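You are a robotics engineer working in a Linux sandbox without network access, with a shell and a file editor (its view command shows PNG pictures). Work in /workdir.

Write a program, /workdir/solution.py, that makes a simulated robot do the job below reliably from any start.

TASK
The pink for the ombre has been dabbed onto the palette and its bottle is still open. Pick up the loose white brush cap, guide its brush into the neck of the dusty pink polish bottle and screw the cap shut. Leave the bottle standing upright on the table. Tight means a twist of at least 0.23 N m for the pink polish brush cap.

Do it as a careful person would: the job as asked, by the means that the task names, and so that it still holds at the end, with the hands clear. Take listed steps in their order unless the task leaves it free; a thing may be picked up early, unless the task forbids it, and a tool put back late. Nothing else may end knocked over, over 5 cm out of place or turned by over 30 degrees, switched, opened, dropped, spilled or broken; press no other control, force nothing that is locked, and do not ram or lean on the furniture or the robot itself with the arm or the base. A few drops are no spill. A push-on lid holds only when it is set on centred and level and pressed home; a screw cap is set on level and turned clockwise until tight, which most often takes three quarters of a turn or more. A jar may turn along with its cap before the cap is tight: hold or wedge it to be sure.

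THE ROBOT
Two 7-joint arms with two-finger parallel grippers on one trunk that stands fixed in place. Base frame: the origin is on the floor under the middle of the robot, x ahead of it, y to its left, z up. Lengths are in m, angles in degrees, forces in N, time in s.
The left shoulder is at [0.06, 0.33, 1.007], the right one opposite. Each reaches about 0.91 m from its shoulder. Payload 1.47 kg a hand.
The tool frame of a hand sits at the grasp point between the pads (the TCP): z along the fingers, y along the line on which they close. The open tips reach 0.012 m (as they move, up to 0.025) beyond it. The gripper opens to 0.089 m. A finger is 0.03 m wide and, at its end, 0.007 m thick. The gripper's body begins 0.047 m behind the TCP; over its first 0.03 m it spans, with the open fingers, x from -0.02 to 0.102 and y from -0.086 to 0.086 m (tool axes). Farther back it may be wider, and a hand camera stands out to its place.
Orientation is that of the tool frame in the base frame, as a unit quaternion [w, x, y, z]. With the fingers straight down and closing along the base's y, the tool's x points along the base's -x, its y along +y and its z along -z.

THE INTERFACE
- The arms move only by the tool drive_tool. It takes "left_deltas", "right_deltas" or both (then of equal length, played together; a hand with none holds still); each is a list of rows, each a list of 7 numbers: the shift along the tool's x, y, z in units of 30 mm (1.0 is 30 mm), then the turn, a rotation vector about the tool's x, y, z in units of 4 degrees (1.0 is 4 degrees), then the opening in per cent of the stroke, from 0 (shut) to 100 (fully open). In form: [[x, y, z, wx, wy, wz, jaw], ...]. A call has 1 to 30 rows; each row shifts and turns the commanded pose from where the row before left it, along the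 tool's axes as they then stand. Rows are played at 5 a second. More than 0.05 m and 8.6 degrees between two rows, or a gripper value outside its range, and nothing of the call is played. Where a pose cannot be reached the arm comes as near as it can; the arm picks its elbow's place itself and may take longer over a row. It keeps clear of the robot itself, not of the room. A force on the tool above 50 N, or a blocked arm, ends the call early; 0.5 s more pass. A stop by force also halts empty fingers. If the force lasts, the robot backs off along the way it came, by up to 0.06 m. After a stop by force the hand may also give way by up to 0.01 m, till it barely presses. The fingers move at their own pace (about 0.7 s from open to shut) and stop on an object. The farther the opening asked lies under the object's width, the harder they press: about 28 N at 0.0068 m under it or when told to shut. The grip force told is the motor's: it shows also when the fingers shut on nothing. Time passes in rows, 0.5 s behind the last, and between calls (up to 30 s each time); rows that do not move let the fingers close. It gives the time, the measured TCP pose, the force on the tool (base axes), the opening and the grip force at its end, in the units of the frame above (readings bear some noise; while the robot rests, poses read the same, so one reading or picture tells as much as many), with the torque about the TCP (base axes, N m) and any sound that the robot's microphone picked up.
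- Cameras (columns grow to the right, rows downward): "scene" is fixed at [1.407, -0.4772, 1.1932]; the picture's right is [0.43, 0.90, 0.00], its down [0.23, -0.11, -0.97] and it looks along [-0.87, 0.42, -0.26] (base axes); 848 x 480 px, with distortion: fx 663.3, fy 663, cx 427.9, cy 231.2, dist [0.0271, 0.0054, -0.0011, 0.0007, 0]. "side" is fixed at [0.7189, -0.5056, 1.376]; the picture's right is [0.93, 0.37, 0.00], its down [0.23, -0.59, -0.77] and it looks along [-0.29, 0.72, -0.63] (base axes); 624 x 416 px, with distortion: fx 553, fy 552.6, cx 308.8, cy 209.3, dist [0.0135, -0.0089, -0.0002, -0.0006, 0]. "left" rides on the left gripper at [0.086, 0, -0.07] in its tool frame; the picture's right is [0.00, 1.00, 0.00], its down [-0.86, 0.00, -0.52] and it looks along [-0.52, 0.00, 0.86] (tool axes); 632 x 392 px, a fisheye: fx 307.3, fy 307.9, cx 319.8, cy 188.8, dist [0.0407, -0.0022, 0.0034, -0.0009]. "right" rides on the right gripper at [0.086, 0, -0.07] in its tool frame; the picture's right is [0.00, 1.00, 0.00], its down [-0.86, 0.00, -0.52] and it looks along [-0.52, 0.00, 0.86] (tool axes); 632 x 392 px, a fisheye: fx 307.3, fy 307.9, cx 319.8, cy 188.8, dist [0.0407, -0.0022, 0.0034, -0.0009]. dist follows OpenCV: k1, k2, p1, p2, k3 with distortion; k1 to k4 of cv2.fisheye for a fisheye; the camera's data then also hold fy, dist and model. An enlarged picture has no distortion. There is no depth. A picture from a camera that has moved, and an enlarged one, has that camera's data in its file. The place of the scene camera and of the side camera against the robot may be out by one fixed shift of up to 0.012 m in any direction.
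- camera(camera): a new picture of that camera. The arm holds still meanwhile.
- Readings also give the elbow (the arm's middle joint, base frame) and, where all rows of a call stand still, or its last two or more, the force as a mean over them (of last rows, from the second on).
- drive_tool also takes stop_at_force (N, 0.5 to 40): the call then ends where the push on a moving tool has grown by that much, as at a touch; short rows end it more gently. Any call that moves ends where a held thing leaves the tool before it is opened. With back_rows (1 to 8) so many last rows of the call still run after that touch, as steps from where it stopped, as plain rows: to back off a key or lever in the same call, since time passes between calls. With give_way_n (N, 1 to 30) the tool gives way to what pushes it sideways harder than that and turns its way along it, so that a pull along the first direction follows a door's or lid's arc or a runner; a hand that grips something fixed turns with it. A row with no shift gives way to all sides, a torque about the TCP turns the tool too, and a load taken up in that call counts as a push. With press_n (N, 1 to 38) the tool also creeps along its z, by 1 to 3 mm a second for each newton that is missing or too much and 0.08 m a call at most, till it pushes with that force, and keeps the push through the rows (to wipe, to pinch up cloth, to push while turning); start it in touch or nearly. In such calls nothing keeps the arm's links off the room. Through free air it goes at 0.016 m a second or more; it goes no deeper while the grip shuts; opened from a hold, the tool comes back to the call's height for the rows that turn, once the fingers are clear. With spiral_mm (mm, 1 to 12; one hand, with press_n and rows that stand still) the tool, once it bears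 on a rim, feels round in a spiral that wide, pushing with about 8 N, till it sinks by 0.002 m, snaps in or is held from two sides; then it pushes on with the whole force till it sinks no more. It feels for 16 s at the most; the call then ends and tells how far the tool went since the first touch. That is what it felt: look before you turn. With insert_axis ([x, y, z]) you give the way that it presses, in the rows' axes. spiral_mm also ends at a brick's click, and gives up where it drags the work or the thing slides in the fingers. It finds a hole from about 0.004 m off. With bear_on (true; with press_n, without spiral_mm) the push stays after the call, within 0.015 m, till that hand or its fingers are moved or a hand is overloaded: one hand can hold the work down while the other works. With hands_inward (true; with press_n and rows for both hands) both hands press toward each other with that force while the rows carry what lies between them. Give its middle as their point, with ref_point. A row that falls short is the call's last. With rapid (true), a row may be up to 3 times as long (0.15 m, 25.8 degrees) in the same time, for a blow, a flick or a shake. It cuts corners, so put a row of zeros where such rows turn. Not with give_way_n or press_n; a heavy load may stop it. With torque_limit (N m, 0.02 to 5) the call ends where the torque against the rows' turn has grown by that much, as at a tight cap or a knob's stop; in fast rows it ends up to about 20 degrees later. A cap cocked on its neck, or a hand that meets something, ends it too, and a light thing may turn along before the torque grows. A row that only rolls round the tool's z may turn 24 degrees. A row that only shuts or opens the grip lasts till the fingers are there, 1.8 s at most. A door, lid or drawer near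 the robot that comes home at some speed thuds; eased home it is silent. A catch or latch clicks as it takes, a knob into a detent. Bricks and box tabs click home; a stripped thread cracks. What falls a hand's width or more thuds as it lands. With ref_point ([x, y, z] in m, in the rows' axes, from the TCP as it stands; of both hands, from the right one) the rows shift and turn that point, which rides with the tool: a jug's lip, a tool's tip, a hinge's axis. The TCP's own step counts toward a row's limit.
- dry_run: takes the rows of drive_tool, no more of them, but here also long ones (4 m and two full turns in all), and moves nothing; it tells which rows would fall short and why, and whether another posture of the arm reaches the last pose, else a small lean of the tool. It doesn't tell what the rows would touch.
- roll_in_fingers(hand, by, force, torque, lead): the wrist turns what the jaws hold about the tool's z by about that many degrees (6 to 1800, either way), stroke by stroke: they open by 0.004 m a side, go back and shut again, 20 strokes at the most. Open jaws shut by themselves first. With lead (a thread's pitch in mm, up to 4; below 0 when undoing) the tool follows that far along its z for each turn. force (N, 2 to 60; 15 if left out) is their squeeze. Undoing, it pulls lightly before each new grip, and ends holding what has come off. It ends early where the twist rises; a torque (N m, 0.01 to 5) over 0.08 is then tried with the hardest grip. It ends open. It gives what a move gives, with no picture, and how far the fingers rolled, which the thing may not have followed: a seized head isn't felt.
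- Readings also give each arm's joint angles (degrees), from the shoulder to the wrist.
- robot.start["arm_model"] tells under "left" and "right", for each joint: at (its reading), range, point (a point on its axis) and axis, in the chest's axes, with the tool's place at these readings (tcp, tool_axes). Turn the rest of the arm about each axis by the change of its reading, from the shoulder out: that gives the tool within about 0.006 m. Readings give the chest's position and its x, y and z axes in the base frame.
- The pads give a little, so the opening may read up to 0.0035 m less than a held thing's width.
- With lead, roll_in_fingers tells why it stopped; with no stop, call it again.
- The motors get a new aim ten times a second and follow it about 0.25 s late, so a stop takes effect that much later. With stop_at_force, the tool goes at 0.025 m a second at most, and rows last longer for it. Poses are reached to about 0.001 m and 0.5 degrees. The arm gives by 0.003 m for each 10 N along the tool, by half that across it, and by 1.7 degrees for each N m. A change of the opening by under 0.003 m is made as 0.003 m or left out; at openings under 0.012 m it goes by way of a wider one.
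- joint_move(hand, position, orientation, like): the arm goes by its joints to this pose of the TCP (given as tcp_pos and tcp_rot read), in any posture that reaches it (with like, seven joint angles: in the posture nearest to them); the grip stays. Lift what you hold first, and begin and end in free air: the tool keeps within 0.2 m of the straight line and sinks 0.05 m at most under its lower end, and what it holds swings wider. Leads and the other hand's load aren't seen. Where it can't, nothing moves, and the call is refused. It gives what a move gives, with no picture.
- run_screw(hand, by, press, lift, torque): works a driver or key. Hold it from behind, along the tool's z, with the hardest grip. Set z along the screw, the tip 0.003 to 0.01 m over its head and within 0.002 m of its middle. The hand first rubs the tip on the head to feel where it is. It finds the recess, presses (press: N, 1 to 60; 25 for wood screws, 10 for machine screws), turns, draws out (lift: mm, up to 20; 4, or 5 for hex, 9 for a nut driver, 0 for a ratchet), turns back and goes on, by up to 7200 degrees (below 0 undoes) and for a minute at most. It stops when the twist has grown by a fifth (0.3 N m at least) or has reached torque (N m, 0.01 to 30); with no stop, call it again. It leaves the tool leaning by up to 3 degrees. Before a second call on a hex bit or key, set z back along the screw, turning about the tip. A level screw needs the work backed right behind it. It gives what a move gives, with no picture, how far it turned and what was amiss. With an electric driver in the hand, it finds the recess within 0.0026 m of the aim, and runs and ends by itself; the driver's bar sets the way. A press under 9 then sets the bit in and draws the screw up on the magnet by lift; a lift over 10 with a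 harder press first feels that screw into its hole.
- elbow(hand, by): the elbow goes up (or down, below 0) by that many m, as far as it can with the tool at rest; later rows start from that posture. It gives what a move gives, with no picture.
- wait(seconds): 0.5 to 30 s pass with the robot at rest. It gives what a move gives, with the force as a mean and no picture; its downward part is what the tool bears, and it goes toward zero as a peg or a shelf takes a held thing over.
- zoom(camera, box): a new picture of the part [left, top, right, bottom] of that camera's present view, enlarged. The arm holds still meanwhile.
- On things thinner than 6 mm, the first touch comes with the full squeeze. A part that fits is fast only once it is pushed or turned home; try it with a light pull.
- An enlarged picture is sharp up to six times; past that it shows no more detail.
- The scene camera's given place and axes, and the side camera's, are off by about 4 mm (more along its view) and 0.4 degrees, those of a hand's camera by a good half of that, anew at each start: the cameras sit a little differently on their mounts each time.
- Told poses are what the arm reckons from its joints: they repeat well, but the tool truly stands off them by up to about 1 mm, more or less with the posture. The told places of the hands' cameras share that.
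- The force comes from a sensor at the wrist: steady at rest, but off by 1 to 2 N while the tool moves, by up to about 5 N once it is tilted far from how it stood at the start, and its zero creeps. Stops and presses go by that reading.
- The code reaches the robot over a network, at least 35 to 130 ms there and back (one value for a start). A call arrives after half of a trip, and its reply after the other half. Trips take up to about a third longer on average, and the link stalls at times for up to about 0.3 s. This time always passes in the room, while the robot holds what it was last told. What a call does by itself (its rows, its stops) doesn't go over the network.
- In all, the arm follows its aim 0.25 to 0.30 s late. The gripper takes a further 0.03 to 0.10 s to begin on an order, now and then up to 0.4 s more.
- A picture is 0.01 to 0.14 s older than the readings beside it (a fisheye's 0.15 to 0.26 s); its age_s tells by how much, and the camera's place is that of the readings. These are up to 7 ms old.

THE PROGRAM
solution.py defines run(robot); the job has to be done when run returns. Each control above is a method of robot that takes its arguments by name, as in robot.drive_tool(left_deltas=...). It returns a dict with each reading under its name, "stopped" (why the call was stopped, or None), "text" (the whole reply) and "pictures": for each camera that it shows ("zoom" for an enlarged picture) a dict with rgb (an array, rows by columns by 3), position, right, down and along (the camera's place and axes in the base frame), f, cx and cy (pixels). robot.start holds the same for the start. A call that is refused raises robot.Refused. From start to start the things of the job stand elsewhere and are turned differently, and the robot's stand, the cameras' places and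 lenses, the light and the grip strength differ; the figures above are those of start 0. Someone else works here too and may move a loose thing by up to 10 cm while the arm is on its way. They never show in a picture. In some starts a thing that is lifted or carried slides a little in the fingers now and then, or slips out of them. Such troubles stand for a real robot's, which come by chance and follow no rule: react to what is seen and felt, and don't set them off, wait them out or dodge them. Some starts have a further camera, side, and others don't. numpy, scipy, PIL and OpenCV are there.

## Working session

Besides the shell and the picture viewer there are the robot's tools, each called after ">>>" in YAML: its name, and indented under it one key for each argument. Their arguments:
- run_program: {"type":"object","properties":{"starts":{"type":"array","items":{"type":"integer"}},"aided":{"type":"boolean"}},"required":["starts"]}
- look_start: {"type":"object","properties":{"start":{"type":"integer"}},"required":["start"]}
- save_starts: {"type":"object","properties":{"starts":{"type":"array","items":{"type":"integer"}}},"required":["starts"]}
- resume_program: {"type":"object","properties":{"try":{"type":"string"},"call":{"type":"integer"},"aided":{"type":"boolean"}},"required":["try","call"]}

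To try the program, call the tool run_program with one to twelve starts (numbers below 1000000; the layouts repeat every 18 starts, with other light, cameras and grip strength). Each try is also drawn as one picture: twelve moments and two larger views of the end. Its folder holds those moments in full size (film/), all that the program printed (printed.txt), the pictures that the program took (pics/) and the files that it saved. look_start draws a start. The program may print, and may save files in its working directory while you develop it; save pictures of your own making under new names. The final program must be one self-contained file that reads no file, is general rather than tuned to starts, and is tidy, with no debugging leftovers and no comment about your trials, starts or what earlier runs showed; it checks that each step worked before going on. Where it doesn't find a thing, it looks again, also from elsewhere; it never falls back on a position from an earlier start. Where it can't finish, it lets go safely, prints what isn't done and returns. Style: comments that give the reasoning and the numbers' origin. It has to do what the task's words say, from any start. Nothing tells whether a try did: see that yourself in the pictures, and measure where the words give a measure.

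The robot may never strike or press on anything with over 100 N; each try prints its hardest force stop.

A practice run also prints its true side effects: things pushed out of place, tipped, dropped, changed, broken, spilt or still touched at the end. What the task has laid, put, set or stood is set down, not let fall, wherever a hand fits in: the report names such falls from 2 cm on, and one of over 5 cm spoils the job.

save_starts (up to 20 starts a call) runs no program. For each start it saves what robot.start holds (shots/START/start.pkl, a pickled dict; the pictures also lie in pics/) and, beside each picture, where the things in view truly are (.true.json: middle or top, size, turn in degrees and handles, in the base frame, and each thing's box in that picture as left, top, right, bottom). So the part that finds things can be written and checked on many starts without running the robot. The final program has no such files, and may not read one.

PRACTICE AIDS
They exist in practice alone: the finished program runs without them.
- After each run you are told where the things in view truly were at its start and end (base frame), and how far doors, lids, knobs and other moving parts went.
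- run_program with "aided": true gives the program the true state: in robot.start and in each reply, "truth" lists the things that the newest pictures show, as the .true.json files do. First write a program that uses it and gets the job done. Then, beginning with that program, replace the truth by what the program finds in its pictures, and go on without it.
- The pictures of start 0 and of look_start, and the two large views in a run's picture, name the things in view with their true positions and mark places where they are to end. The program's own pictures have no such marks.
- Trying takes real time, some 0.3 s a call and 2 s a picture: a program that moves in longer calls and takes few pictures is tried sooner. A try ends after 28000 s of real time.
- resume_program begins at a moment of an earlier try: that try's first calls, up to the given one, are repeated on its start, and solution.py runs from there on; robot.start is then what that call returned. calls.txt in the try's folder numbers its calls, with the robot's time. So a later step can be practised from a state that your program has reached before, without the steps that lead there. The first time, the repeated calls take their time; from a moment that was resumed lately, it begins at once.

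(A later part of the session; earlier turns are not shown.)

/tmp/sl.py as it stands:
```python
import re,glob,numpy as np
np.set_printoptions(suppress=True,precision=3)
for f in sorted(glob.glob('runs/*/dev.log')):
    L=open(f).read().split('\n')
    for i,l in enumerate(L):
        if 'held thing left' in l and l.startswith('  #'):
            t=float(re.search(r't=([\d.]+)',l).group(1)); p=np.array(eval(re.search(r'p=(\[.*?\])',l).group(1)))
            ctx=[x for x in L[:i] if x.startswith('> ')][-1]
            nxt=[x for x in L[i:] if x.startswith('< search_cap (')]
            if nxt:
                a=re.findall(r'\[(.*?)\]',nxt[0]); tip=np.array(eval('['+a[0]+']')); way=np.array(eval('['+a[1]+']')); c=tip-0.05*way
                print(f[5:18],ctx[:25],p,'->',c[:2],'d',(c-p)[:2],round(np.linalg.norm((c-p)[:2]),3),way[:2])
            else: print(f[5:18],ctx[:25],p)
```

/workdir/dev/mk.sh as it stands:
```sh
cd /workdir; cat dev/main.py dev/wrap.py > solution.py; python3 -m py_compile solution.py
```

View /workdir/runs/037_start104/film.png

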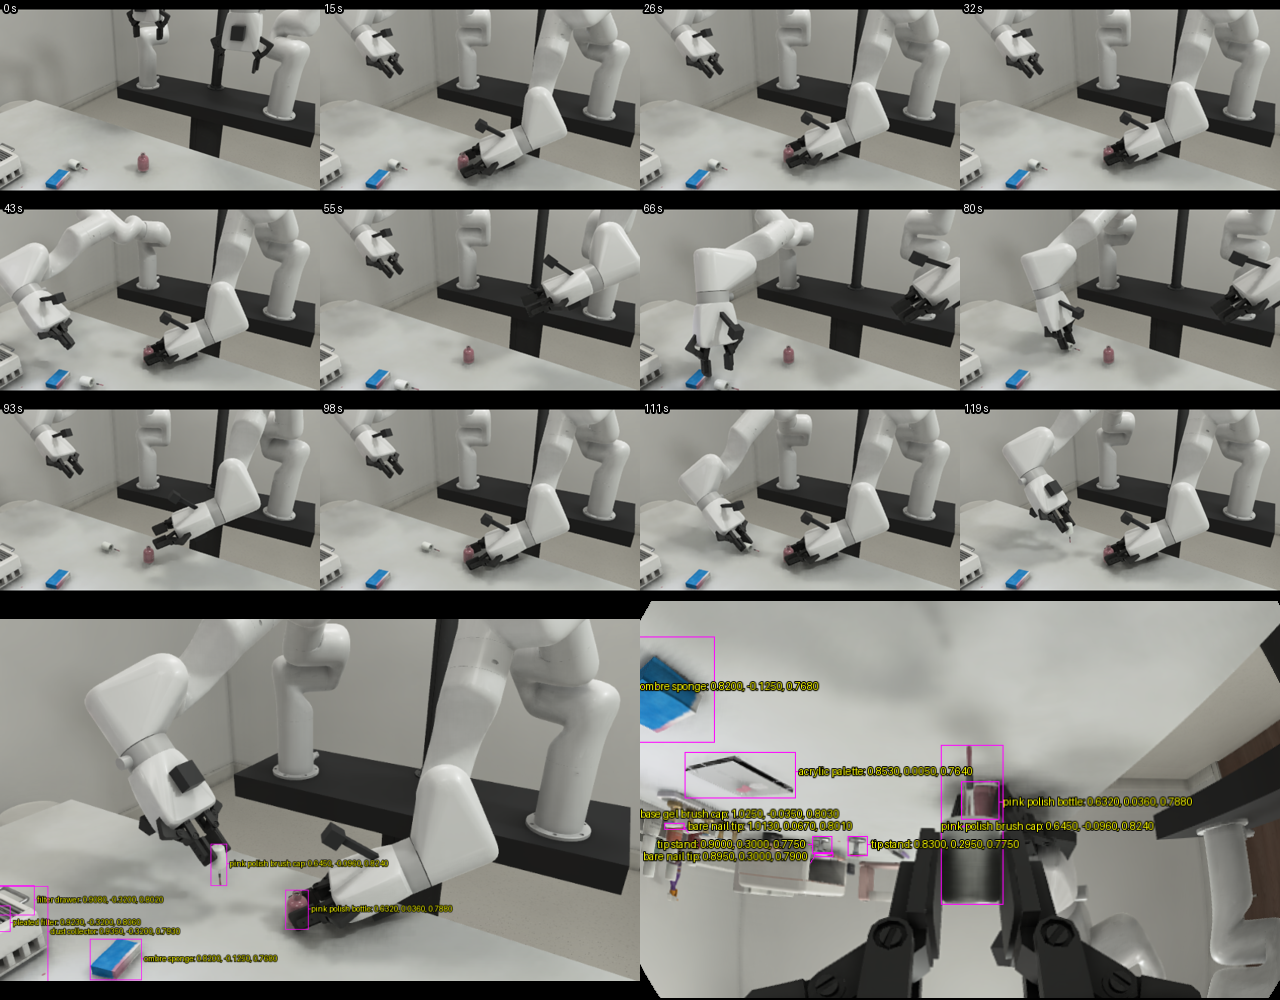

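```bash
cd /workdir; sh dev/mk.sh
```

```text
(no output)
```

>>> run_program:
  starts: [112,113,114,115,116,117,118,119,120,121,122,123]

```text
start 112: the program ran to its end; ended at 287 s after 236 calls; force stops 0; side effects: none; picture: runs/038_start112/film.png
truly, at the start (base frame, m): pink polish bottle middle [0.586, 0.058, 0.787], turned 162.0 degrees; dotting tool middle [0.773, 0.39, 0.764], turned 179.0 degrees; red nail tip middle [0.825, 0.244, 0.79], turned -170.0 degrees; liner brush middle [0.79, 0.395, 0.764], turned -178.0 degrees; tip stand middle [0.83, 0.245, 0.775], turned -170.0 degrees; bare nail tip middle [0.895, 0.25, 0.79], turned 175.0 degrees; tip stand middle [0.9, 0.25, 0.775], turned 175.0 degrees; pink polish brush cap middle [0.76, -0.165, 0.772], turned 90.0 degrees; long timer button middle [0.99, 0.36, 0.865], slid to -0.0 (shut 0.0, open 0.003)
truly, at the end (base frame, m): pink polish bottle middle [0.586, 0.059, 0.787], turned 163.0 degrees; pink polish brush cap middle [0.586, 0.059, 0.803], turned 2.0 degrees; ombre sponge middle [0.82, -0.175, 0.768]; acrylic palette middle [0.85, -0.046, 0.764], turned -82.0 degrees; top gel brush cap middle [0.975, -0.155, 0.803], turned -82.0 degrees; top gel bottle middle [0.975, -0.155, 0.787], turned -82.0 degrees; red nail tip middle [0.825, 0.244, 0.79], turned -170.0 degrees; tip stand middle [0.83, 0.245, 0.775], turned -170.0 degrees; dotting tool middle [0.773, 0.39, 0.764], turned 179.0 degrees; filter drawer middle [0.908, -0.37, 0.802], slid to -0.0 (shut 0.0, open 0.132); liner brush middle [0.79, 0.395, 0.764], turned -178.0 degrees; bare nail tip middle [1.012, 0.017, 0.801], turned 175.0 degrees; pleated filter middle [0.923, -0.37, 0.806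], turned -90.0 degrees; pump dish middle [1.035, -0.205, 0.856], slid to -0.0 (shut 0.0, open 0.006); tip stand middle [1.018, 0.017, 0.785], turned 175.0 degrees; pump head middle [1.035, -0.205, 0.807], turned -90.0 degrees
truly, parts that move: long timer button slides from 0 (shut) to 3 (open) mm: -0 at the start, -0 to -0 on the way, -0 at the end; filter drawer slides from 0 (shut) to 132 (open) mm: -0 at the start, -0 to -0 on the way, -0 at the end; pump dish slides from 0 (shut) to 6 (open) mm: -0 at the start, -0 to -0 on the way, -0 at the end
Done: the cap is tight and the bottle stands upright.

start 113: the program ran to its end; ended at 214 s after 184 calls; force stops 0; side effects: none; picture: runs/038_start113/film.png
truly, at the start (base frame, m): pink polish bottle middle [0.543, 0.081, 0.787], turned 145.0 degrees; pink polish brush cap middle [0.71, -0.115, 0.772], turned 90.0 degrees; ombre sponge middle [0.77, -0.125, 0.768]; acrylic palette middle [0.8, 0.004, 0.764], turned -82.0 degrees
truly, at the end (base frame, m): pink polish bottle middle [0.543, 0.08, 0.787], turned 141.0 degrees; ombre sponge middle [0.77, -0.125, 0.768]; pink polish brush cap middle [0.543, 0.08, 0.803], turned -1.0 degrees; acrylic palette middle [0.8, 0.004, 0.764], turned -82.0 degrees; top gel bottle middle [0.925, -0.105, 0.787], turned -82.0 degrees; base gel brush cap middle [0.975, -0.035, 0.803], turned -102.0 degrees; filter drawer middle [0.858, -0.32, 0.802], slid to -0.0 (shut 0.0, open 0.132); pleated filter middle [0.873, -0.32, 0.806], turned -90.0 degrees; base gel bottle middle [0.975, -0.035, 0.787], turned -102.0 degrees; bare nail tip middle [0.963, 0.067, 0.801], turned 175.0 degrees; red nail tip middle [0.775, 0.294, 0.79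], turned -170.0 degrees; tip stand middle [0.968, 0.067, 0.785], turned 175.0 degrees; dust collector middle [0.885, -0.32, 0.793], turned -90.0 degrees; bare nail tip middle [0.962, 0.101, 0.801], turned -177.0 degrees; tip stand middle [0.78, 0.295, 0.775], turned -170.0 degrees; tip stand middle [0.968, 0.101, 0.785], turned -177.0 degrees
truly, parts that move: filter drawer slides from 0 (shut) to 132 (open) mm: -0 at the start, -0 to -0 on the way, -0 at the end; collector switch slides from 0 (shut) to 16 (open) mm: 0 at the start, 0 to 0 on the way, 0 at the end; sanding band turns from 0 (shut) to 360 (open) degrees: -0 at the start, -0 to -0 on the way, -0 at the end; file speed ring turns from 0 (shut) to 120 (open) degrees: 60 at the start, 60 to 60 on the way, 60 at the end
Done: the cap is tight and the bottle stands upright.

start 114: the program ran to its end; ended at 239 s after 194 calls; force stops 0; side effects: none; picture: runs/038_start114/film.png
truly, at the start (base frame, m): pink polish bottle middle [0.77, 0.193, 0.787], turned -104.0 degrees; pink polish brush cap middle [0.71, -0.115, 0.772], turned 90.0 degrees; ombre sponge middle [0.77, -0.125, 0.768]; acrylic palette middle [0.8, 0.004, 0.764], turned -82.0 degrees; red nail tip middle [0.775, 0.294, 0.79], turned -170.0 degrees; dotting tool middle [0.723, 0.44, 0.764], turned 179.0 degrees; liner brush middle [0.74, 0.445, 0.764], turned -178.0 degrees; tip stand middle [0.78, 0.295, 0.775], turned -170.0 degrees
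truly, at the end (base frame, m): pink polish bottle middle [0.768, 0.189, 0.787], turned -98.0 degrees; ombre sponge middle [0.77, -0.125, 0.768]; red nail tip middle [0.775, 0.294, 0.79], turned -170.0 degrees; pink polish brush cap middle [0.768, 0.189, 0.803], turned 22.0 degrees; tip stand middle [0.78, 0.295, 0.775], turned -170.0 degrees; dotting tool middle [0.723, 0.44, 0.764], turned 179.0 degrees; acrylic palette middle [0.8, 0.004, 0.764], turned -82.0 degrees; liner brush middle [0.74, 0.445, 0.764], turned -178.0 degrees; bare nail tip middle [0.845, 0.3, 0.79], turned 175.0 degrees; tip stand middle [0.85, 0.3, 0.775], turned 175.0 degrees; top gel brush cap middle [0.925, -0.105, 0.803], turned -82.0 degrees; top gel bottle middle [0.925, -0.105, 0.787], turned -82.0 degrees; filter drawer middle [0.858, -0.32, 0.802], slid to -0.0 (shut 0.0, open 0.132); pleated filter middle [0.873, -0.32, 0.806], turned -90.0 degrees; long timer button middle [0.94, 0.41, 0.865], slid to -0.0 (shut 0.0, open 0.003); gel pot lid middle [0.95, 0.29, 0.785], turned -80.0 degrees
truly, parts that move: filter drawer slides from 0 (shut) to 132 (open) mm: -0 at the start, -0 to -0 on the way, -0 at the end; collector switch slides from 0 (shut) to 16 (open) mm: 0 at the start, 0 to 0 on the way, 0 at the end; sanding band turns from 0 (shut) to 360 (open) degrees: -0 at the start, -0 to -0 on the way, -0 at the end; file speed ring turns from 0 (shut) to 120 (open) degrees: 60 at the start, 60 to 60 on the way, 60 at the end; long timer button slides from 0 (shut) to 3 (open) mm: -0 at the start, -0 to -0 on the way, -0 at the end
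Done: the cap is tight and the bottle stands upright.

start 115: the program ran to its end; ended at 231 s after 194 calls; force stops 0; side effects: none; picture: runs/038_start115/film.png
truly, at the start (base frame, m): pink polish bottle middle [0.687, 0.221, 0.787], turned -64.0 degrees; pink polish brush cap middle [0.76, -0.165, 0.772], turned 90.0 degrees
truly, at the end (base frame, m): pink polish bottle middle [0.689, 0.223, 0.787], turned -59.0 degrees; pink polish brush cap middle [0.689, 0.223, 0.803], turned 20.0 degrees; ombre sponge middle [0.82, -0.175, 0.768]; acrylic palette middle [0.85, -0.046, 0.764], turned -82.0 degrees; dotting tool middle [0.772, 0.39, 0.764], turned 179.0 degrees; liner brush middle [0.79, 0.395, 0.764], turned -178.0 degrees; red nail tip middle [0.825, 0.244, 0.79], turned -170.0 degrees; tip stand middle [0.83, 0.245, 0.775], turned -170.0 degrees; top gel brush cap middle [0.975, -0.155, 0.803], turned -82.0 degrees; top gel bottle middle [0.975, -0.155, 0.787], turned -82.0 degrees; bare nail tip middle [0.894, 0.25, 0.79], turned 175.0 degrees; filter drawer middle [0.908, -0.37, 0.802], slid to -0.0 (shut 0.0, open 0.132); base gel brush cap middle [1.025, -0.085, 0.803], turned -102.0 degrees; tip stand middle [0.9, 0.25, 0.775], turned 175.0 degrees; pleated filter middle [0.923, -0.37, 0.806], turned -90.0 degrees; base gel bottle middle [1.025, -0.085, 0.787], turned -102.0 degrees
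truly, parts that move: filter drawer slides from 0 (shut) to 132 (open) mm: -0 at the start, -0 to -0 on the way, -0 at the end; short timer button slides from 0 (shut) to 3 (open) mm: -0 at the start, -0 to -0 on the way, -0 at the end; collector switch slides from 0 (shut) to 16 (open) mm: 0 at the start, 0 to 0 on the way, 0 at the end
Done: the cap is tight and the bottle stands upright.

start 116: the program ran to its end; ended at 205 s after 173 calls; force stops 0; side effects: none; picture: runs/038_start116/film.png
truly, at the start (base frame, m): pink polish bottle middle [0.569, -0.006, 0.787], turned -25.0 degrees; pink polish brush cap middle [0.71, -0.165, 0.772], turned 90.0 degrees; red nail tip middle [0.775, 0.244, 0.79], turned -170.0 degrees; tip stand middle [0.78, 0.245, 0.775], turned -170.0 degrees
truly, at the end (base frame, m): pink polish bottle middle [0.565, -0.008, 0.787], turned -26.0 degrees; ombre sponge middle [0.77, -0.175, 0.768]; pink polish brush cap middle [0.565, -0.008, 0.803], turned -4.0 degrees; acrylic palette middle [0.8, -0.046, 0.764], turned -82.0 degrees; top gel brush cap middle [0.925, -0.155, 0.803], turned -82.0 degrees; top gel bottle middle [0.925, -0.155, 0.787], turned -82.0 degrees; filter drawer middle [0.858, -0.37, 0.802], slid to -0.0 (shut 0.0, open 0.132); pleated filter middle [0.873, -0.37, 0.806], turned -90.0 degrees; red nail tip middle [0.775, 0.244, 0.79], turned -170.0 degrees; pump dish middle [0.985, -0.205, 0.856], slid to -0.0 (shut 0.0, open 0.006); pump head middle [0.985, -0.205, 0.807], turned -90.0 degrees; base gel brush cap middle [0.975, -0.085, 0.803], turned -102.0 degrees; tip stand middle [0.78, 0.245, 0.775], turned -170.0 degrees; dust collector middle [0.885, -0.37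, 0.793], turned -90.0 degrees; remover pump bottle middle [0.985, -0.205, 0.802], turned -90.0 degrees; base gel bottle middle [0.975, -0.085, 0.787], turned -102.0 degrees
truly, parts that move: filter drawer slides from 0 (shut) to 132 (open) mm: -0 at the start, -0 to -0 on the way, -0 at the end; collector switch slides from 0 (shut) to 16 (open) mm: 0 at the start, 0 to 0 on the way, 0 at the end; pump dish slides from 0 (shut) to 6 (open) mm: -0 at the start, -0 to -0 on the way, -0 at the end
Done: the cap is tight and the bottle stands upright.

start 117: the program ran to its end; ended at 306 s after 242 calls; force stops 0; side effects: none; picture: runs/038_start117/film.png
truly, at the start (base frame, m): pink polish bottle middle [0.535, -0.07, 0.787], turned -163.0 degrees; pink polish brush cap middle [0.66, -0.165, 0.772], turned 90.0 degrees; ombre sponge middle [0.72, -0.175, 0.768]; filter drawer middle [0.808, -0.37, 0.802], slid to -0.0 (shut 0.0, open 0.132); pleated filter middle [0.823, -0.37, 0.806], turned -90.0 degrees; collector fan middle [0.824, -0.37, 0.782], turned to 0.0 degrees (shut 0.0, open 360.0); purple gel nail tip middle [0.719, -0.524, 0.79], turned 170.0 degrees; dust collector middle [0.835, -0.37, 0.793], turned -90.0 degrees; tip stand middle [0.725, -0.525, 0.775], turned 170.0 degrees; top gel brush cap middle [0.875, -0.155, 0.803], turned -82.0 degrees; lamp arm middle [0.93, -0.319, 1.167], turned to 0.0 degrees (shut 0.0, open 70.0); collector switch middle [0.905, -0.414, 0.83], slid to 0.0 (shut 0.0, open 0.016); acrylic palette middle [0.75, -0.046, 0.764], turned -82.0 degrees; pump dish middle [0.935, -0.205, 0.856], slid to -0.0 (shut 0.0, open 0.006); top gel bottle middle [0.875, -0.155, 0.787], turned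 -82.0 degrees; pump head middle [0.935, -0.205, 0.807], turned -90.0 degrees
truly, at the end (base frame, m): pink polish bottle middle [0.537, -0.069, 0.787], turned -161.0 degrees; ombre sponge middle [0.72, -0.175, 0.768]; pink polish brush cap middle [0.537, -0.069, 0.803], turned 80.0 degrees; filter drawer middle [0.808, -0.37, 0.802], slid to -0.0 (shut 0.0, open 0.132); acrylic palette middle [0.75, -0.046, 0.764], turned -82.0 degrees; pleated filter middle [0.823, -0.37, 0.806], turned -90.0 degrees; top gel brush cap middle [0.875, -0.155, 0.803], turned -82.0 degrees; top gel bottle middle [0.875, -0.155, 0.787], turned -82.0 degrees; dust collector middle [0.835, -0.37, 0.793], turned -90.0 degrees; pump dish middle [0.935, -0.205, 0.856], slid to -0.0 (shut 0.0, open 0.006); pump head middle [0.935, -0.205, 0.807], turned -90.0 degrees; remover pump bottle middle [0.935, -0.205, 0.802], turned -90.0 degrees; base gel brush cap middle [0.925, -0.085, 0.803], turned -102.0 degrees; red nail tip middle [0.725, 0.244, 0.79], turned -170.0 degrees; collector switch middle [0.905, -0.414, 0.83], slid to 0.0 (shut 0.0, open 0.016); purple gel nail tip middle [0.719, -0.524, 0.79], turned 170.0 degrees
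truly, parts that move: filter drawer slides from 0 (shut) to 132 (open) mm: -0 at the start, -0 to -0 on the way, -0 at the end; collector fan turns from 0 (shut) to 360 (open) degrees: 0 at the start, 0 to 0 on the way, 0 at the end; lamp arm turns from 0 (shut) to 70 (open) degrees: 0 at the start, 0 to 0 on the way, 0 at the end; collector switch slides from 0 (shut) to 16 (open) mm: 0 at the start, 0 to 0 on the way, 0 at the end; pump dish slides from 0 (shut) to 6 (open) mm: -0 at the start, -0 to -0 on the way, -0 at the end; long timer button slides from 0 (shut) to 3 (open) mm: -0 at the start, -0 to -0 on the way, -0 at the end
Done: the cap is tight and the bottle stands upright.

start 118: the program ran to its end; ended at 204 s after 174 calls; force stops 0; side effects: none; picture: runs/038_start118/film.png
truly, at the start (base frame, m): pink polish bottle middle [0.479, -0.019, 0.787], turned 126.0 degrees; red nail tip middle [0.725, 0.194, 0.79], turned -170.0 degrees; tip stand middle [0.73, 0.195, 0.775], turned -170.0 degrees; pink polish brush cap middle [0.66, -0.215, 0.772], turned 90.0 degrees; dotting tool middle [0.673, 0.34, 0.764], turned 179.0 degrees; bare nail tip middle [0.795, 0.2, 0.79], turned 175.0 degrees; liner brush middle [0.69, 0.345, 0.764], turned -178.0 degrees; ombre sponge middle [0.72, -0.225, 0.768]
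truly, at the end (base frame, m): pink polish bottle middle [0.479, -0.019, 0.787], turned 127.0 degrees; ombre sponge middle [0.72, -0.225, 0.768]; acrylic palette middle [0.75, -0.096, 0.764], turned -82.0 degrees; pink polish brush cap middle [0.479, -0.019, 0.803], turned -10.0 degrees; top gel brush cap middle [0.875, -0.205, 0.803], turned -82.0 degrees; top gel bottle middle [0.875, -0.205, 0.787], turned -82.0 degrees; base gel brush cap middle [0.925, -0.135, 0.803], turned -102.0 degrees; base gel bottle middle [0.925, -0.135, 0.787], turned -102.0 degrees; filter drawer middle [0.808, -0.42, 0.802], slid to -0.0 (shut 0.0, open 0.132); bare nail tip middle [0.912, -0.033, 0.801], turned 175.0 degrees; pleated filter middle [0.823, -0.42, 0.806], turned -90.0 degrees; tip stand middle [0.918, -0.033, 0.785], turned 175.0 degrees; bare nail tip middle [0.912, 0.001, 0.801], turned -177.0 degrees; dust collector middle [0.835, -0.42, 0.793], turned -90.0 degrees; red nail tip middle [0.725, 0.194, 0.79], turned -170.0 degrees; tip stand middle [0.918, 0.001, 0.785], turned -177.0 degrees
truly, parts that move: filter drawer slides from 0 (shut) to 132 (open) mm: -0 at the start, -0 to -0 on the way, -0 at the end; pump dish slides from 0 (shut) to 6 (open) mm: -0 at the start, -0 to -0 on the way, -0 at the end; collector switch slides from 0 (shut) to 16 (open) mm: 0 at the start, 0 to 0 on the way, 0 at the end
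Done: the cap is tight and the bottle stands upright.

start 119: the program ran to its end; ended at 330 s after 254 calls; force stops 0; side effects: none; picture: runs/038_start119/film.png
truly, at the start (base frame, m): pink polish bottle middle [0.695, 0.155, 0.787], turned 135.0 degrees; pink polish brush cap middle [0.71, -0.165, 0.772], turned 90.0 degrees; ombre sponge middle [0.77, -0.175, 0.768]
truly, at the end (base frame, m): pink polish bottle middle [0.692, 0.155, 0.787], turned 116.0 degrees; ombre sponge middle [0.77, -0.175, 0.768]; pink polish brush cap middle [0.692, 0.155, 0.803], turned -92.0 degrees; acrylic palette middle [0.8, -0.046, 0.764], turned -82.0 degrees; red nail tip middle [0.775, 0.244, 0.79], turned -170.0 degrees; dotting tool middle [0.723, 0.39, 0.764], turned 179.0 degrees; tip stand middle [0.78, 0.245, 0.775], turned -170.0 degrees; liner brush middle [0.74, 0.395, 0.764], turned -178.0 degrees; top gel brush cap middle [0.925, -0.155, 0.803], turned -82.0 degrees; bare nail tip middle [0.845, 0.25, 0.79], turned 175.0 degrees; top gel bottle middle [0.925, -0.155, 0.787], turned -82.0 degrees; tip stand middle [0.85, 0.25, 0.775], turned 175.0 degrees; base gel brush cap middle [0.975, -0.085, 0.803], turned -102.0 degrees; filter drawer middle [0.858, -0.37, 0.802], slid to -0.0 (shut 0.0, open 0.132); base gel bottle middle [0.975, -0.085, 0.787], turned -102.0 degrees; pleated filter middle [0.873, -0.37, 0.806], turned -90.0 degrees
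truly, parts that move: filter drawer slides from 0 (shut) to 132 (open) mm: -0 at the start, -0 to -0 on the way, -0 at the end; long timer button slides from 0 (shut) to 3 (open) mm: -0 at the start, -0 to -0 on the way, -0 at the end; pump dish slides from 0 (shut) to 6 (open) mm: -0 at the start, -0 to -0 on the way, -0 at the end
Done: the cap is tight and the bottle stands upright.

start 120: the program ran to its end; ended at 8 s after 4 calls; force stops 0; side effects: none; picture: runs/038_start120/film.png
truly, at the start (base frame, m): pink polish bottle middle [0.697, 0.242, 0.787], turned -66.0 degrees; pink polish brush cap middle [0.71, -0.165, 0.772], turned 90.0 degrees; ombre sponge middle [0.77, -0.175, 0.768]; acrylic palette middle [0.8, -0.046, 0.764], turned -82.0 degrees; dotting tool middle [0.723, 0.39, 0.764], turned 179.0 degrees; liner brush middle [0.74, 0.395, 0.764], turned -178.0 degrees; red nail tip middle [0.775, 0.244, 0.79], turned -170.0 degrees; tip stand middle [0.78, 0.245, 0.775], turned -170.0 degrees
truly, at the end (base frame, m): pink polish bottle middle [0.697, 0.242, 0.787], turned -66.0 degrees; pink polish brush cap middle [0.71, -0.165, 0.772], turned 90.0 degrees; dotting tool middle [0.723, 0.39, 0.764], turned 179.0 degrees; ombre sponge middle [0.77, -0.175, 0.768]; liner brush middle [0.74, 0.395, 0.764], turned -178.0 degrees; red nail tip middle [0.775, 0.244, 0.79], turned -170.0 degrees; purple gel nail tip middle [0.769, -0.524, 0.79], turned 170.0 degrees; filter drawer middle [0.858, -0.37, 0.802], slid to -0.0 (shut 0.0, open 0.132); tip stand middle [0.78, 0.245, 0.775], turned -170.0 degrees; pleated filter middle [0.873, -0.37, 0.806], turned -90.0 degrees; tip stand middle [0.775, -0.525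, 0.775], turned 170.0 degrees; collector fan middle [0.874, -0.37, 0.782], turned to 0.0 degrees (shut 0.0, open 360.0); dust collector middle [0.885, -0.37, 0.793], turned -90.0 degrees; bare nail tip middle [0.845, 0.25, 0.79], turned 175.0 degrees; buffing block middle [0.78, -0.595, 0.772], turned -6.0 degrees; tip stand middle [0.85, 0.25, 0.775], turned 175.0 degrees
truly, parts that move: filter drawer slides from 0 (shut) to 132 (open) mm: -0 at the start, -0 to -0 on the way, -0 at the end; collector switch slides from 0 (shut) to 16 (open) mm: 0 at the start, 0 to 0 on the way, 0 at the end; collector fan turns from 0 (shut) to 360 (open) degrees: 0 at the start, 0 to 0 on the way, 0 at the end
Not done: the left hand did not get to [0.616 0.302 0.916]

start 121: the program ran to its end; ended at 290 s after 237 calls; force stops 0; side effects: none; picture: runs/038_start121/film.png
truly, at the start (base frame, m): pink polish bottle middle [0.78, 0.192, 0.787], turned 169.0 degrees; pink polish brush cap middle [0.71, -0.115, 0.772], turned 90.0 degrees; ombre sponge middle [0.77, -0.125, 0.768]
truly, at the end (base frame, m): pink polish bottle middle [0.782, 0.192, 0.787], turned 164.0 degrees; ombre sponge middle [0.77, -0.125, 0.768]; red nail tip middle [0.775, 0.294, 0.79], turned -170.0 degrees; pink polish brush cap middle [0.782, 0.192, 0.803], turned -116.0 degrees; tip stand middle [0.78, 0.295, 0.775], turned -170.0 degrees; dotting tool middle [0.723, 0.44, 0.764], turned 179.0 degrees; acrylic palette middle [0.8, 0.004, 0.764], turned -82.0 degrees; bare nail tip middle [0.845, 0.3, 0.79], turned 175.0 degrees; liner brush middle [0.74, 0.445, 0.764], turned -178.0 degrees; tip stand middle [0.85, 0.3, 0.775], turned 175.0 degrees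; top gel brush cap middle [0.925, -0.105, 0.803], turned -82.0 degrees; top gel bottle middle [0.925, -0.105, 0.787], turned -82.0 degrees; long timer button middle [0.94, 0.41, 0.865], slid to -0.0 (shut 0.0, open 0.003); filter drawer middle [0.858, -0.32, 0.802], slid to -0.0 (shut 0.0, open 0.132); pleated filter middle [0.873, -0.32, 0.806], turned -90.0 degrees; gel pot lid middle [0.95, 0.29, 0.785], turned -80.0 degrees
truly, parts that move: filter drawer slides from 0 (shut) to 132 (open) mm: -0 at the start, -0 to -0 on the way, -0 at the end; collector switch slides from 0 (shut) to 16 (open) mm: 0 at the start, 0 to 0 on the way, 0 at the end; sanding band turns from 0 (shut) to 360 (open) degrees: -0 at the start, -0 to -0 on the way, -0 at the end; file speed ring turns from 0 (shut) to 120 (open) degrees: 60 at the start, 60 to 60 on the way, 60 at the end; long timer button slides from 0 (shut) to 3 (open) mm: -0 at the start, -0 to -0 on the way, -0 at the end; pump dish slides from 0 (shut) to 6 (open) mm: -0 at the start, -0 to -0 on the way, -0 at the end
Done: the cap is tight and the bottle stands upright.

start 122: the program ran to its end; ended at 235 s after 206 calls; force stops 0; side effects: none; picture: runs/038_start122/film.png
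truly, at the start (base frame, m): pink polish bottle middle [0.669, 0.042, 0.787], turned -155.0 degrees; pink polish brush cap middle [0.76, -0.115, 0.772], turned 90.0 degrees; red nail tip middle [0.825, 0.294, 0.79], turned -170.0 degrees; tip stand middle [0.83, 0.295, 0.775], turned -170.0 degrees; dotting tool middle [0.773, 0.44, 0.764], turned 179.0 degrees
truly, at the end (base frame, m): pink polish bottle middle [0.669, 0.041, 0.787], turned -151.0 degrees; pink polish brush cap middle [0.669, 0.041, 0.803], turned 7.0 degrees; ombre sponge middle [0.821, -0.126, 0.768]; acrylic palette middle [0.85, 0.004, 0.764], turned -82.0 degrees; red nail tip middle [0.825, 0.294, 0.79], turned -170.0 degrees; tip stand middle [0.83, 0.295, 0.775], turned -170.0 degrees; top gel brush cap middle [0.975, -0.105, 0.803], turned -82.0 degrees; filter drawer middle [0.908, -0.32, 0.802], slid to -0.0 (shut 0.0, open 0.132); top gel bottle middle [0.975, -0.105, 0.787], turned -82.0 degrees; pleated filter middle [0.923, -0.32, 0.806], turned -90.0 degrees; dotting tool middle [0.773, 0.44, 0.764], turned 179.0 degrees; bare nail tip middle [0.895, 0.3, 0.79], turned 175.0 degrees; dust collector middle [0.935, -0.32, 0.793], turned -90.0 degrees; tip stand middle [0.9, 0.3, 0.775], turned 175.0 degrees; liner brush middle [0.79, 0.445, 0.764], turned -178.0 degrees; base gel brush cap middle [1.025, -0.035, 0.803], turned -102.0 degrees
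truly, parts that move: filter drawer slides from 0 (shut) to 132 (open) mm: -0 at the start, -0 to -0 on the way, -0 at the end; collector switch slides from 0 (shut) to 16 (open) mm: 0 at the start, 0 to 0 on the way, 0 at the end
Done: the cap is tight and the bottle stands upright.

start 123: the program ran to its end; ended at 378 s after 330 calls; force stops 0; side effects: none; picture: runs/038_start123/film.png
truly, at the start (base frame, m): pink polish bottle middle [0.527, -0.02, 0.787], turned 48.0 degrees; red nail tip middle [0.775, 0.244, 0.79], turned -170.0 degrees; pink polish brush cap middle [0.71, -0.165, 0.772], turned 90.0 degrees
truly, at the end (base frame, m): pink polish bottle middle [0.527, -0.019, 0.787], turned 52.0 degrees; ombre sponge middle [0.77, -0.175, 0.768]; pink polish brush cap middle [0.527, -0.019, 0.803], turned -157.0 degrees; acrylic palette middle [0.8, -0.046, 0.764], turned -82.0 degrees; top gel brush cap middle [0.925, -0.155, 0.803], turned -82.0 degrees; filter drawer middle [0.858, -0.37, 0.802], slid to 0.0 (shut 0.0, open 0.132); top gel bottle middle [0.925, -0.155, 0.787], turned -82.0 degrees; pleated filter middle [0.873, -0.37, 0.806], turned -90.0 degrees; dust collector middle [0.885, -0.37, 0.793], turned -90.0 degrees; base gel brush cap middle [0.975, -0.085, 0.803], turned -102.0 degrees; red nail tip middle [0.775, 0.244, 0.79], turned -170.0 degrees; base gel bottle middle [0.975, -0.085, 0.787], turned -102.0 degrees; tip stand middle [0.78, 0.245, 0.775], turned -170.0 degrees; bare nail tip middle [0.962, 0.017, 0.801], turned 175.0 degrees; purple gel nail tip middle [0.769, -0.524, 0.79], turned 170.0 degrees; tip stand middle [0.968, 0.017, 0.785], turned 175.0 degrees
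truly, parts that move: filter drawer slides from 0 (shut) to 132 (open) mm: -0 at the start, -0 to -0 on the way, 0 at the end; collector switch slides from 0 (shut) to 16 (open) mm: 0 at the start, 0 to 0 on the way, 0 at the end; pump dish slides from 0 (shut) to 6 (open) mm: -0 at the start, -0 to -0 on the way, -0 at the end; long timer button slides from 0 (shut) to 3 (open) mm: -0 at the start, -0 to -0 on the way, -0 at the end; collector fan turns from 0 (shut) to 360 (open) degrees: 0 at the start, 0 to 0 on the way, -0 at the end; medium timer button slides from 0 (shut) to 3 (open) mm: -0 at the start, -0 to -0 on the way, -0 at the end; short timer button slides from 0 (shut) to 3 (open) mm: -0 at the start, -0 to -0 on the way, -0 at the end
Done: the cap is tight and the bottle stands upright.
```

```bash
cd /workdir; python3 dev/sum.py 038; cut -c1-250 runs/038_start120/dev.log; head -12 runs/035_start102/dev.log | cut -c1-200; python3 /tmp/sl.py | tail -12
```

```text
038_start112 t=287.2 g=28 take_bottle=2 straddle=2 search_cap=3 grab_cap=4 lay_cap_handy=1 recover=2
    misfit [1.2, 1.8, 2.2] depth [(2.9, 9.5)] went [[-1.7, 1.7, -6.7]] Frange [2.7 1.6 0.6] early max 0.06 peak 0.369 ['444 0.36915780416280347 2'] [] ['the right hand lost what it held']
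038_start113 t=213.7 g=28 
    misfit [0.7, 1.1, 1.2] depth [(1.8, 8.5)] went [[0.4, 0.7, -6.6]] Frange [2.9 3.9 1.3] early max 0.07 peak 0.331 ['474 0.3220676730290374 2'] [] []
038_start114 t=238.9 g=28 carry_bottle=2
    misfit [0.8, 1.0, 1.0] depth [(0.3, 7.0)] went [[0.8, 1.3, -6.6]] Frange [3.  1.8 3.7] early max 0.08 peak 0.361 ['453 0.36071542921811073 2'] [] []
038_start115 t=231.3 g=28 carry_bottle=2
    misfit [0.2, 0.7, 0.6] depth [(0.7, 7.5)] went [[-0.6, 1.8, -6.5]] Frange [3.2 2.7 2.2] early max 0.09 peak 0.372 ['456 0.3551599804246835 2'] [] []
038_start116 t=204.5 g=28 
    misfit [0.9, 1.4, 1.4] depth [(1.4, 8.0)] went [[-0.5, 1.4, -6.7]] Frange [3.9 1.6 0.8] early max 0.08 peak 0.34 ['447 0.3324729387821068 2'] [] []
038_start117 t=306.0 g=28 take_bottle=2 straddle=2 search_cap=3 grab_cap=4 lay_cap_handy=1 recover=2
    misfit [0.4, 0.6, 0.6] depth [(7.2, 7.3)] went [[0.1, 1.9, 0.0]] Frange [3.7 2.4 1.4] early max 0.06 peak 0.353 ['447 0.3052704100569879 2'] [] ['the right hand lost what it held']
038_start118 t=204.1 g=28 
    misfit [0.5, 0.7, 1.3] depth [(2.6, 9.2)] went [[-0.8, 2.1, -6.6]] Frange [4.2 2.1 1.5] early max 0.04 peak 0.331 ['447 0.33092889814429144 2'] [] []
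038_start119 t=329.9 g=28 take_bottle=2 straddle=2 carry_bottle=2 search_cap=2 grab_cap=3 lay_cap_handy=1 recover=1
    misfit [0.7, 0.8, 1.2] depth [(6.8, 6.8)] went [[-0.3, 2.5, 0.1]] Frange [4.1 3.4 1. ] early max 0.1 peak 0.352 ['480 0.34545416146062674 2'] [] ['the right hand lost what it held']
038_start120 t=7.9 g=0 
    misfit [] depth [] went [] Frange [0. 0. 0.] early max 0.0 peak 0.0 [] ['Not done: the left hand did not get to [0.616 0.302 0.916]'] ['the left hand did not get to [0.616 0.302 0.916]']
038_start121 t=290.3 g=28 carry_bottle=2 draw_brush_out=1
    misfit [0.7, 1.3, 1.2] depth [(4.2, 4.2)] went [[-0.6, 1.0, -0.2]] Frange [4.7 2.2 4.3] early max 0.1 peak 0.378 ['597 0.3424984812238311 2'] [] []
038_start122 t=234.9 g=26 carry_bottle=2
    misfit [1.2, 1.2, 1.1] depth [(0.3, 6.7)] went [[-0.9, 3.5, -6.5]] Frange [3.6 4.5 1.4] early max 0.12 peak 0.354 ['456 0.3535517554815616 2'] [] []
038_start123 t=378.0 g=28 take_bottle=3 straddle=3 search_cap=3 grab_cap=6 lay_cap_handy=4 recover=2
    misfit [1.1, 1.9, 2.3] depth [(8.3, 8.3)] went [[-0.4, 0.8, -0.2]] Frange [4.9 1.8 3.2] early max 0.07 peak 0.309 ['447 0.3013747834777509 2'] [] ['the right hand lost what it held']
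> do
bottle_in_any -> [0.6959 0.2391 0.7597]
> take_bottle
> park right
  #1 t=3.7 right n=15 p=[0.5603, -0.3198, 0.9706] F=[-1.5, -0.4, 0.4] w=0.0361 g=0.0 q=[ -24   16    5  106   46   82 -125]
< park None foot [0.6959 0.2391 0.7597]
  #2 t=6.3 left n=22 p=[0.5034, 0.3156, 0.9757] F=[0.5, 0.0, 0.1] w=0.0601 g=0.0 q=[-125  -79   64  118   89  134  175]
  #3 t=7.1 left n=1 p=[0.5031, 0.3155, 0.976] F=[0.3, 0.1, 0.4] w=0.0601 g=0.1 q=[-125  -79   64  118   89  134  175]
  #4 t=7.9 left n=13 p=[0.503, 0.3155, 0.9761] F=[0.4, -0.1, 0.4] w=0.0601 g=0.1 q=[-125  -79   64  118   89  134  175]
< take_bottle TROUBLE the left hand did not get to [0.616 0.302 0.916]
< do TROUBLE the left hand did not get to [0.616 0.302 0.916]
> let_go
< let_go None foot [0.6959 0.2391 0.7597]
PRINT Not done: the left hand did not get to [0.616 0.302 0.916]
> do
bottle_in_any -> [0.6917 0.2388 0.7577]
> take_bottle
> park right
  #1 t=3.7 right n=15 p=[0.5605, -0.3206, 0.97] F=[1.1, -0.5, -0.3] w=0.0356 g=0.1 q=[  -3   17  -19  105   51   87 -128]
< park None foot [0.6917 0.2388 0.7577]
  #2 t=8.8 left n=22 p=[0.6109, 0.3017, 0.9138] F=[-0.3, 0.3, 0.4] w=0.0601 g=0.1 q=[ 94 -63 -94 142  25 -13 -94]
> see_bottle 0.13
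  #3 zoom left 
< see_bottle [0.7034 0.239  0.7521] foot [0.6917 0.2388 0.7577]
  #4 t=10.6 left n=5 p=[0.6775, 0.2582, 0.8435] F=[0.0, 0.3, 0.4] w=0.0601 g=0.1 q=[ 114  -74 -105  127   20  -19  -97]
> see_bottle 0.045
030_start29/d > roll_hand [ 0.645 -0.107  0.859] -> [ 0.597 -0.017] d [-0.049  0.091] 0.103 [ 0.411 -0.911]
030_start29/d > grab_cap ('right', np.f [ 0.646 -0.107  0.876]
035_start101/ > roll_hand [ 0.645 -0.112  0.86 ] -> [ 0.642 -0.077] d [-0.003  0.036] 0.036 [ 0.934 -0.358]
035_start101/ > roll_hand [ 0.645 -0.111  0.861] -> [ 0.479 -0.088] d [-0.166  0.023] 0.167 [-0.519  0.855]
035_start104/ > grab_cap ('right', np.f [ 0.763 -0.145  0.85 ] -> [ 0.81  -0.053] d [0.047 0.092] 0.104 [-0.121  0.993]
038_start112/ > roll_hand [ 0.718 -0.16   0.827] -> [ 0.683 -0.117] d [-0.035  0.042] 0.055 [0.354 0.935]
038_start112/ > roll_hand [ 0.649 -0.098  0.83 ] -> [ 0.588 -0.097] d [-0.061  0.001] 0.061 [-0.924 -0.383]
038_start117/ > roll_hand [ 0.654 -0.203  0.825] -> [ 0.633 -0.153] d [-0.021  0.05 ] 0.054 [0.165 0.986]
038_start117/ > roll_hand [ 0.645 -0.223  0.86 ] -> [ 0.648 -0.197] d [0.004 0.026] 0.027 [ 0.141 -0.99 ]
038_start119/ > roll_hand [ 0.67  -0.145  0.827] -> [ 0.631 -0.067] d [-0.039  0.078] 0.087 [0.677 0.736]
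038_start123/ > roll_hand [ 0.644 -0.174  0.841] -> [0.712 0.008] d [0.068 0.182] 0.194 [ 0.891 -0.454]
038_start123/ > set_down left [ 0.642 -0.173  0.79 ] -> [ 0.819 -0.229] d [ 0.177 -0.055] 0.185 [ 0.99  -0.141]
```

View /workdir/runs/038_start120/film.png

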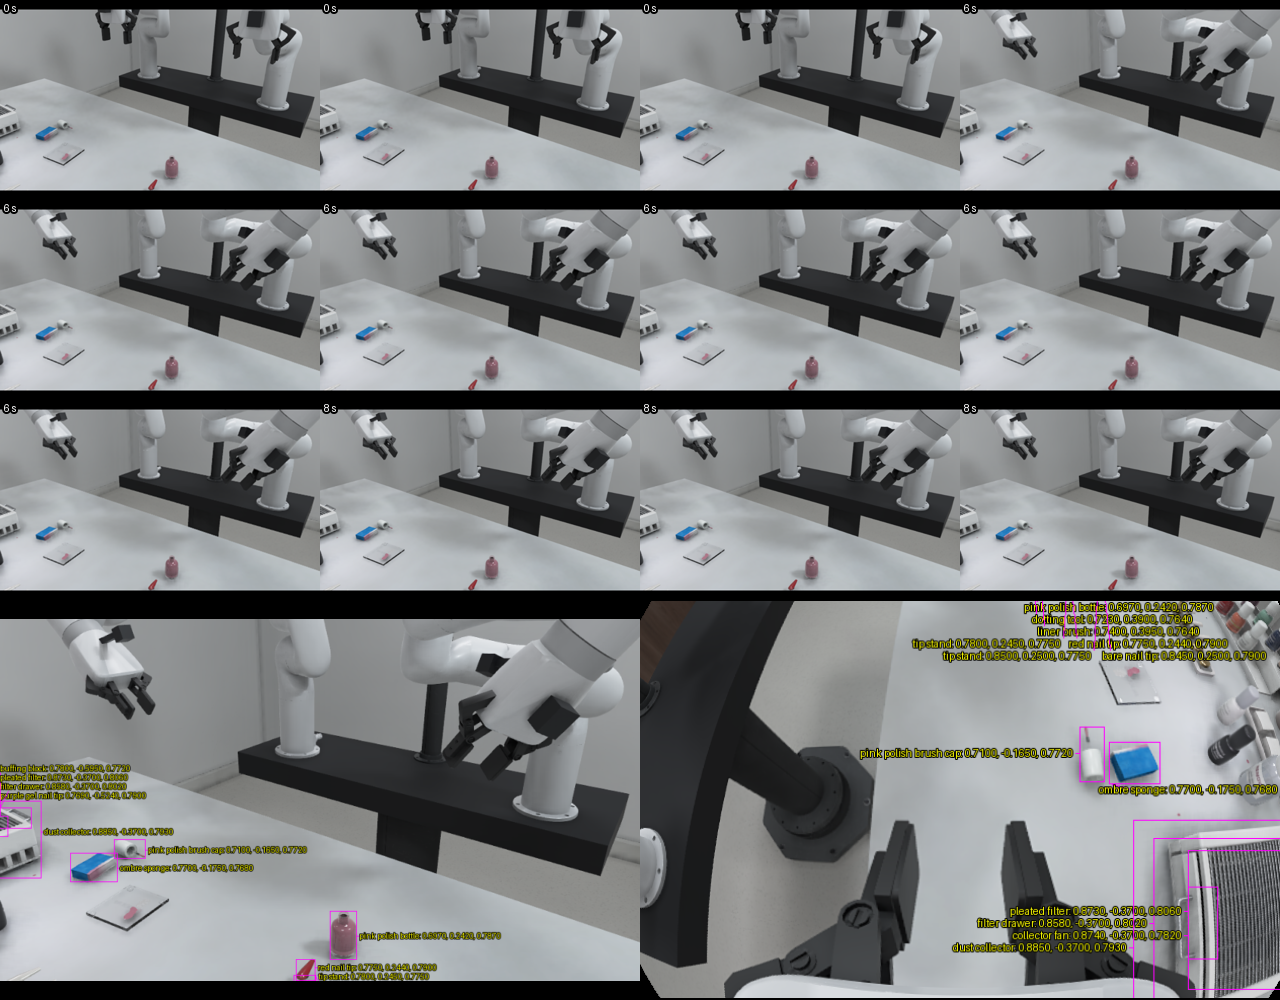

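>>> save_starts:
  starts: [120,200,201,202,203,204,205,206,207,208,209,210,211,212,213,214,215,216,217,218]

```text
shots/120: start.pkl, pics/000_scene.true.json, pics/000_right.true.json, pics/000_left.true.json, pics/000_side.true.json
shots/200: start.pkl, pics/000_scene.true.json, pics/000_right.true.json, pics/000_left.true.json, pics/000_side.true.json
shots/201: start.pkl, pics/000_scene.true.json, pics/000_right.true.json, pics/000_left.true.json, pics/000_side.true.json
shots/202: start.pkl, pics/000_scene.true.json, pics/000_right.true.json, pics/000_left.true.json, pics/000_side.true.json
shots/203: start.pkl, pics/000_scene.true.json, pics/000_right.true.json, pics/000_left.true.json, pics/000_side.true.json
shots/204: start.pkl, pics/000_scene.true.json, pics/000_right.true.json, pics/000_left.true.json, pics/000_side.true.json
shots/205: start.pkl, pics/000_scene.true.json, pics/000_right.true.json, pics/000_left.true.json, pics/000_side.true.json
shots/206: start.pkl, pics/000_scene.true.json, pics/000_right.true.json, pics/000_left.true.json, pics/000_side.true.json
shots/207: start.pkl, pics/000_scene.true.json, pics/000_right.true.json, pics/000_left.true.json, pics/000_side.true.json
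shots/208: start.pkl, pics/000_scene.true.json, pics/000_right.true.json, pics/000_left.true.json, pics/000_side.true.json
shots/209: start.pkl, pics/000_scene.true.json, pics/000_right.true.json, pics/000_left.true.json, pics/000_side.true.json
shots/210: start.pkl, pics/000_scene.true.json, pics/000_right.true.json, pics/000_left.true.json, pics/000_side.true.json
shots/211: start.pkl, pics/000_scene.true.json, pics/000_right.true.json, pics/000_left.true.json, pics/000_side.true.json
shots/212: start.pkl, pics/000_scene.true.json, pics/000_right.true.json, pics/000_left.true.json, pics/000_side.true.json
shots/213: start.pkl, pics/000_scene.true.json, pics/000_right.true.json, pics/000_left.true.json, pics/000_side.true.json
shots/214: start.pkl, pics/000_scene.true.json, pics/000_right.true.json, pics/000_left.true.json, pics/000_side.true.json
shots/215: start.pkl, pics/000_scene.true.json, pics/000_right.true.json, pics/000_left.true.json, pics/000_side.true.json
shots/216: start.pkl, pics/000_scene.true.json, pics/000_right.true.json, pics/000_left.true.json, pics/000_side.true.json
shots/217: start.pkl, pics/000_scene.true.json, pics/000_right.true.json, pics/000_left.true.json, pics/000_side.true.json
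shots/218: start.pkl, pics/000_scene.true.json, pics/000_right.true.json, pics/000_left.true.json, pics/000_side.true.json
```

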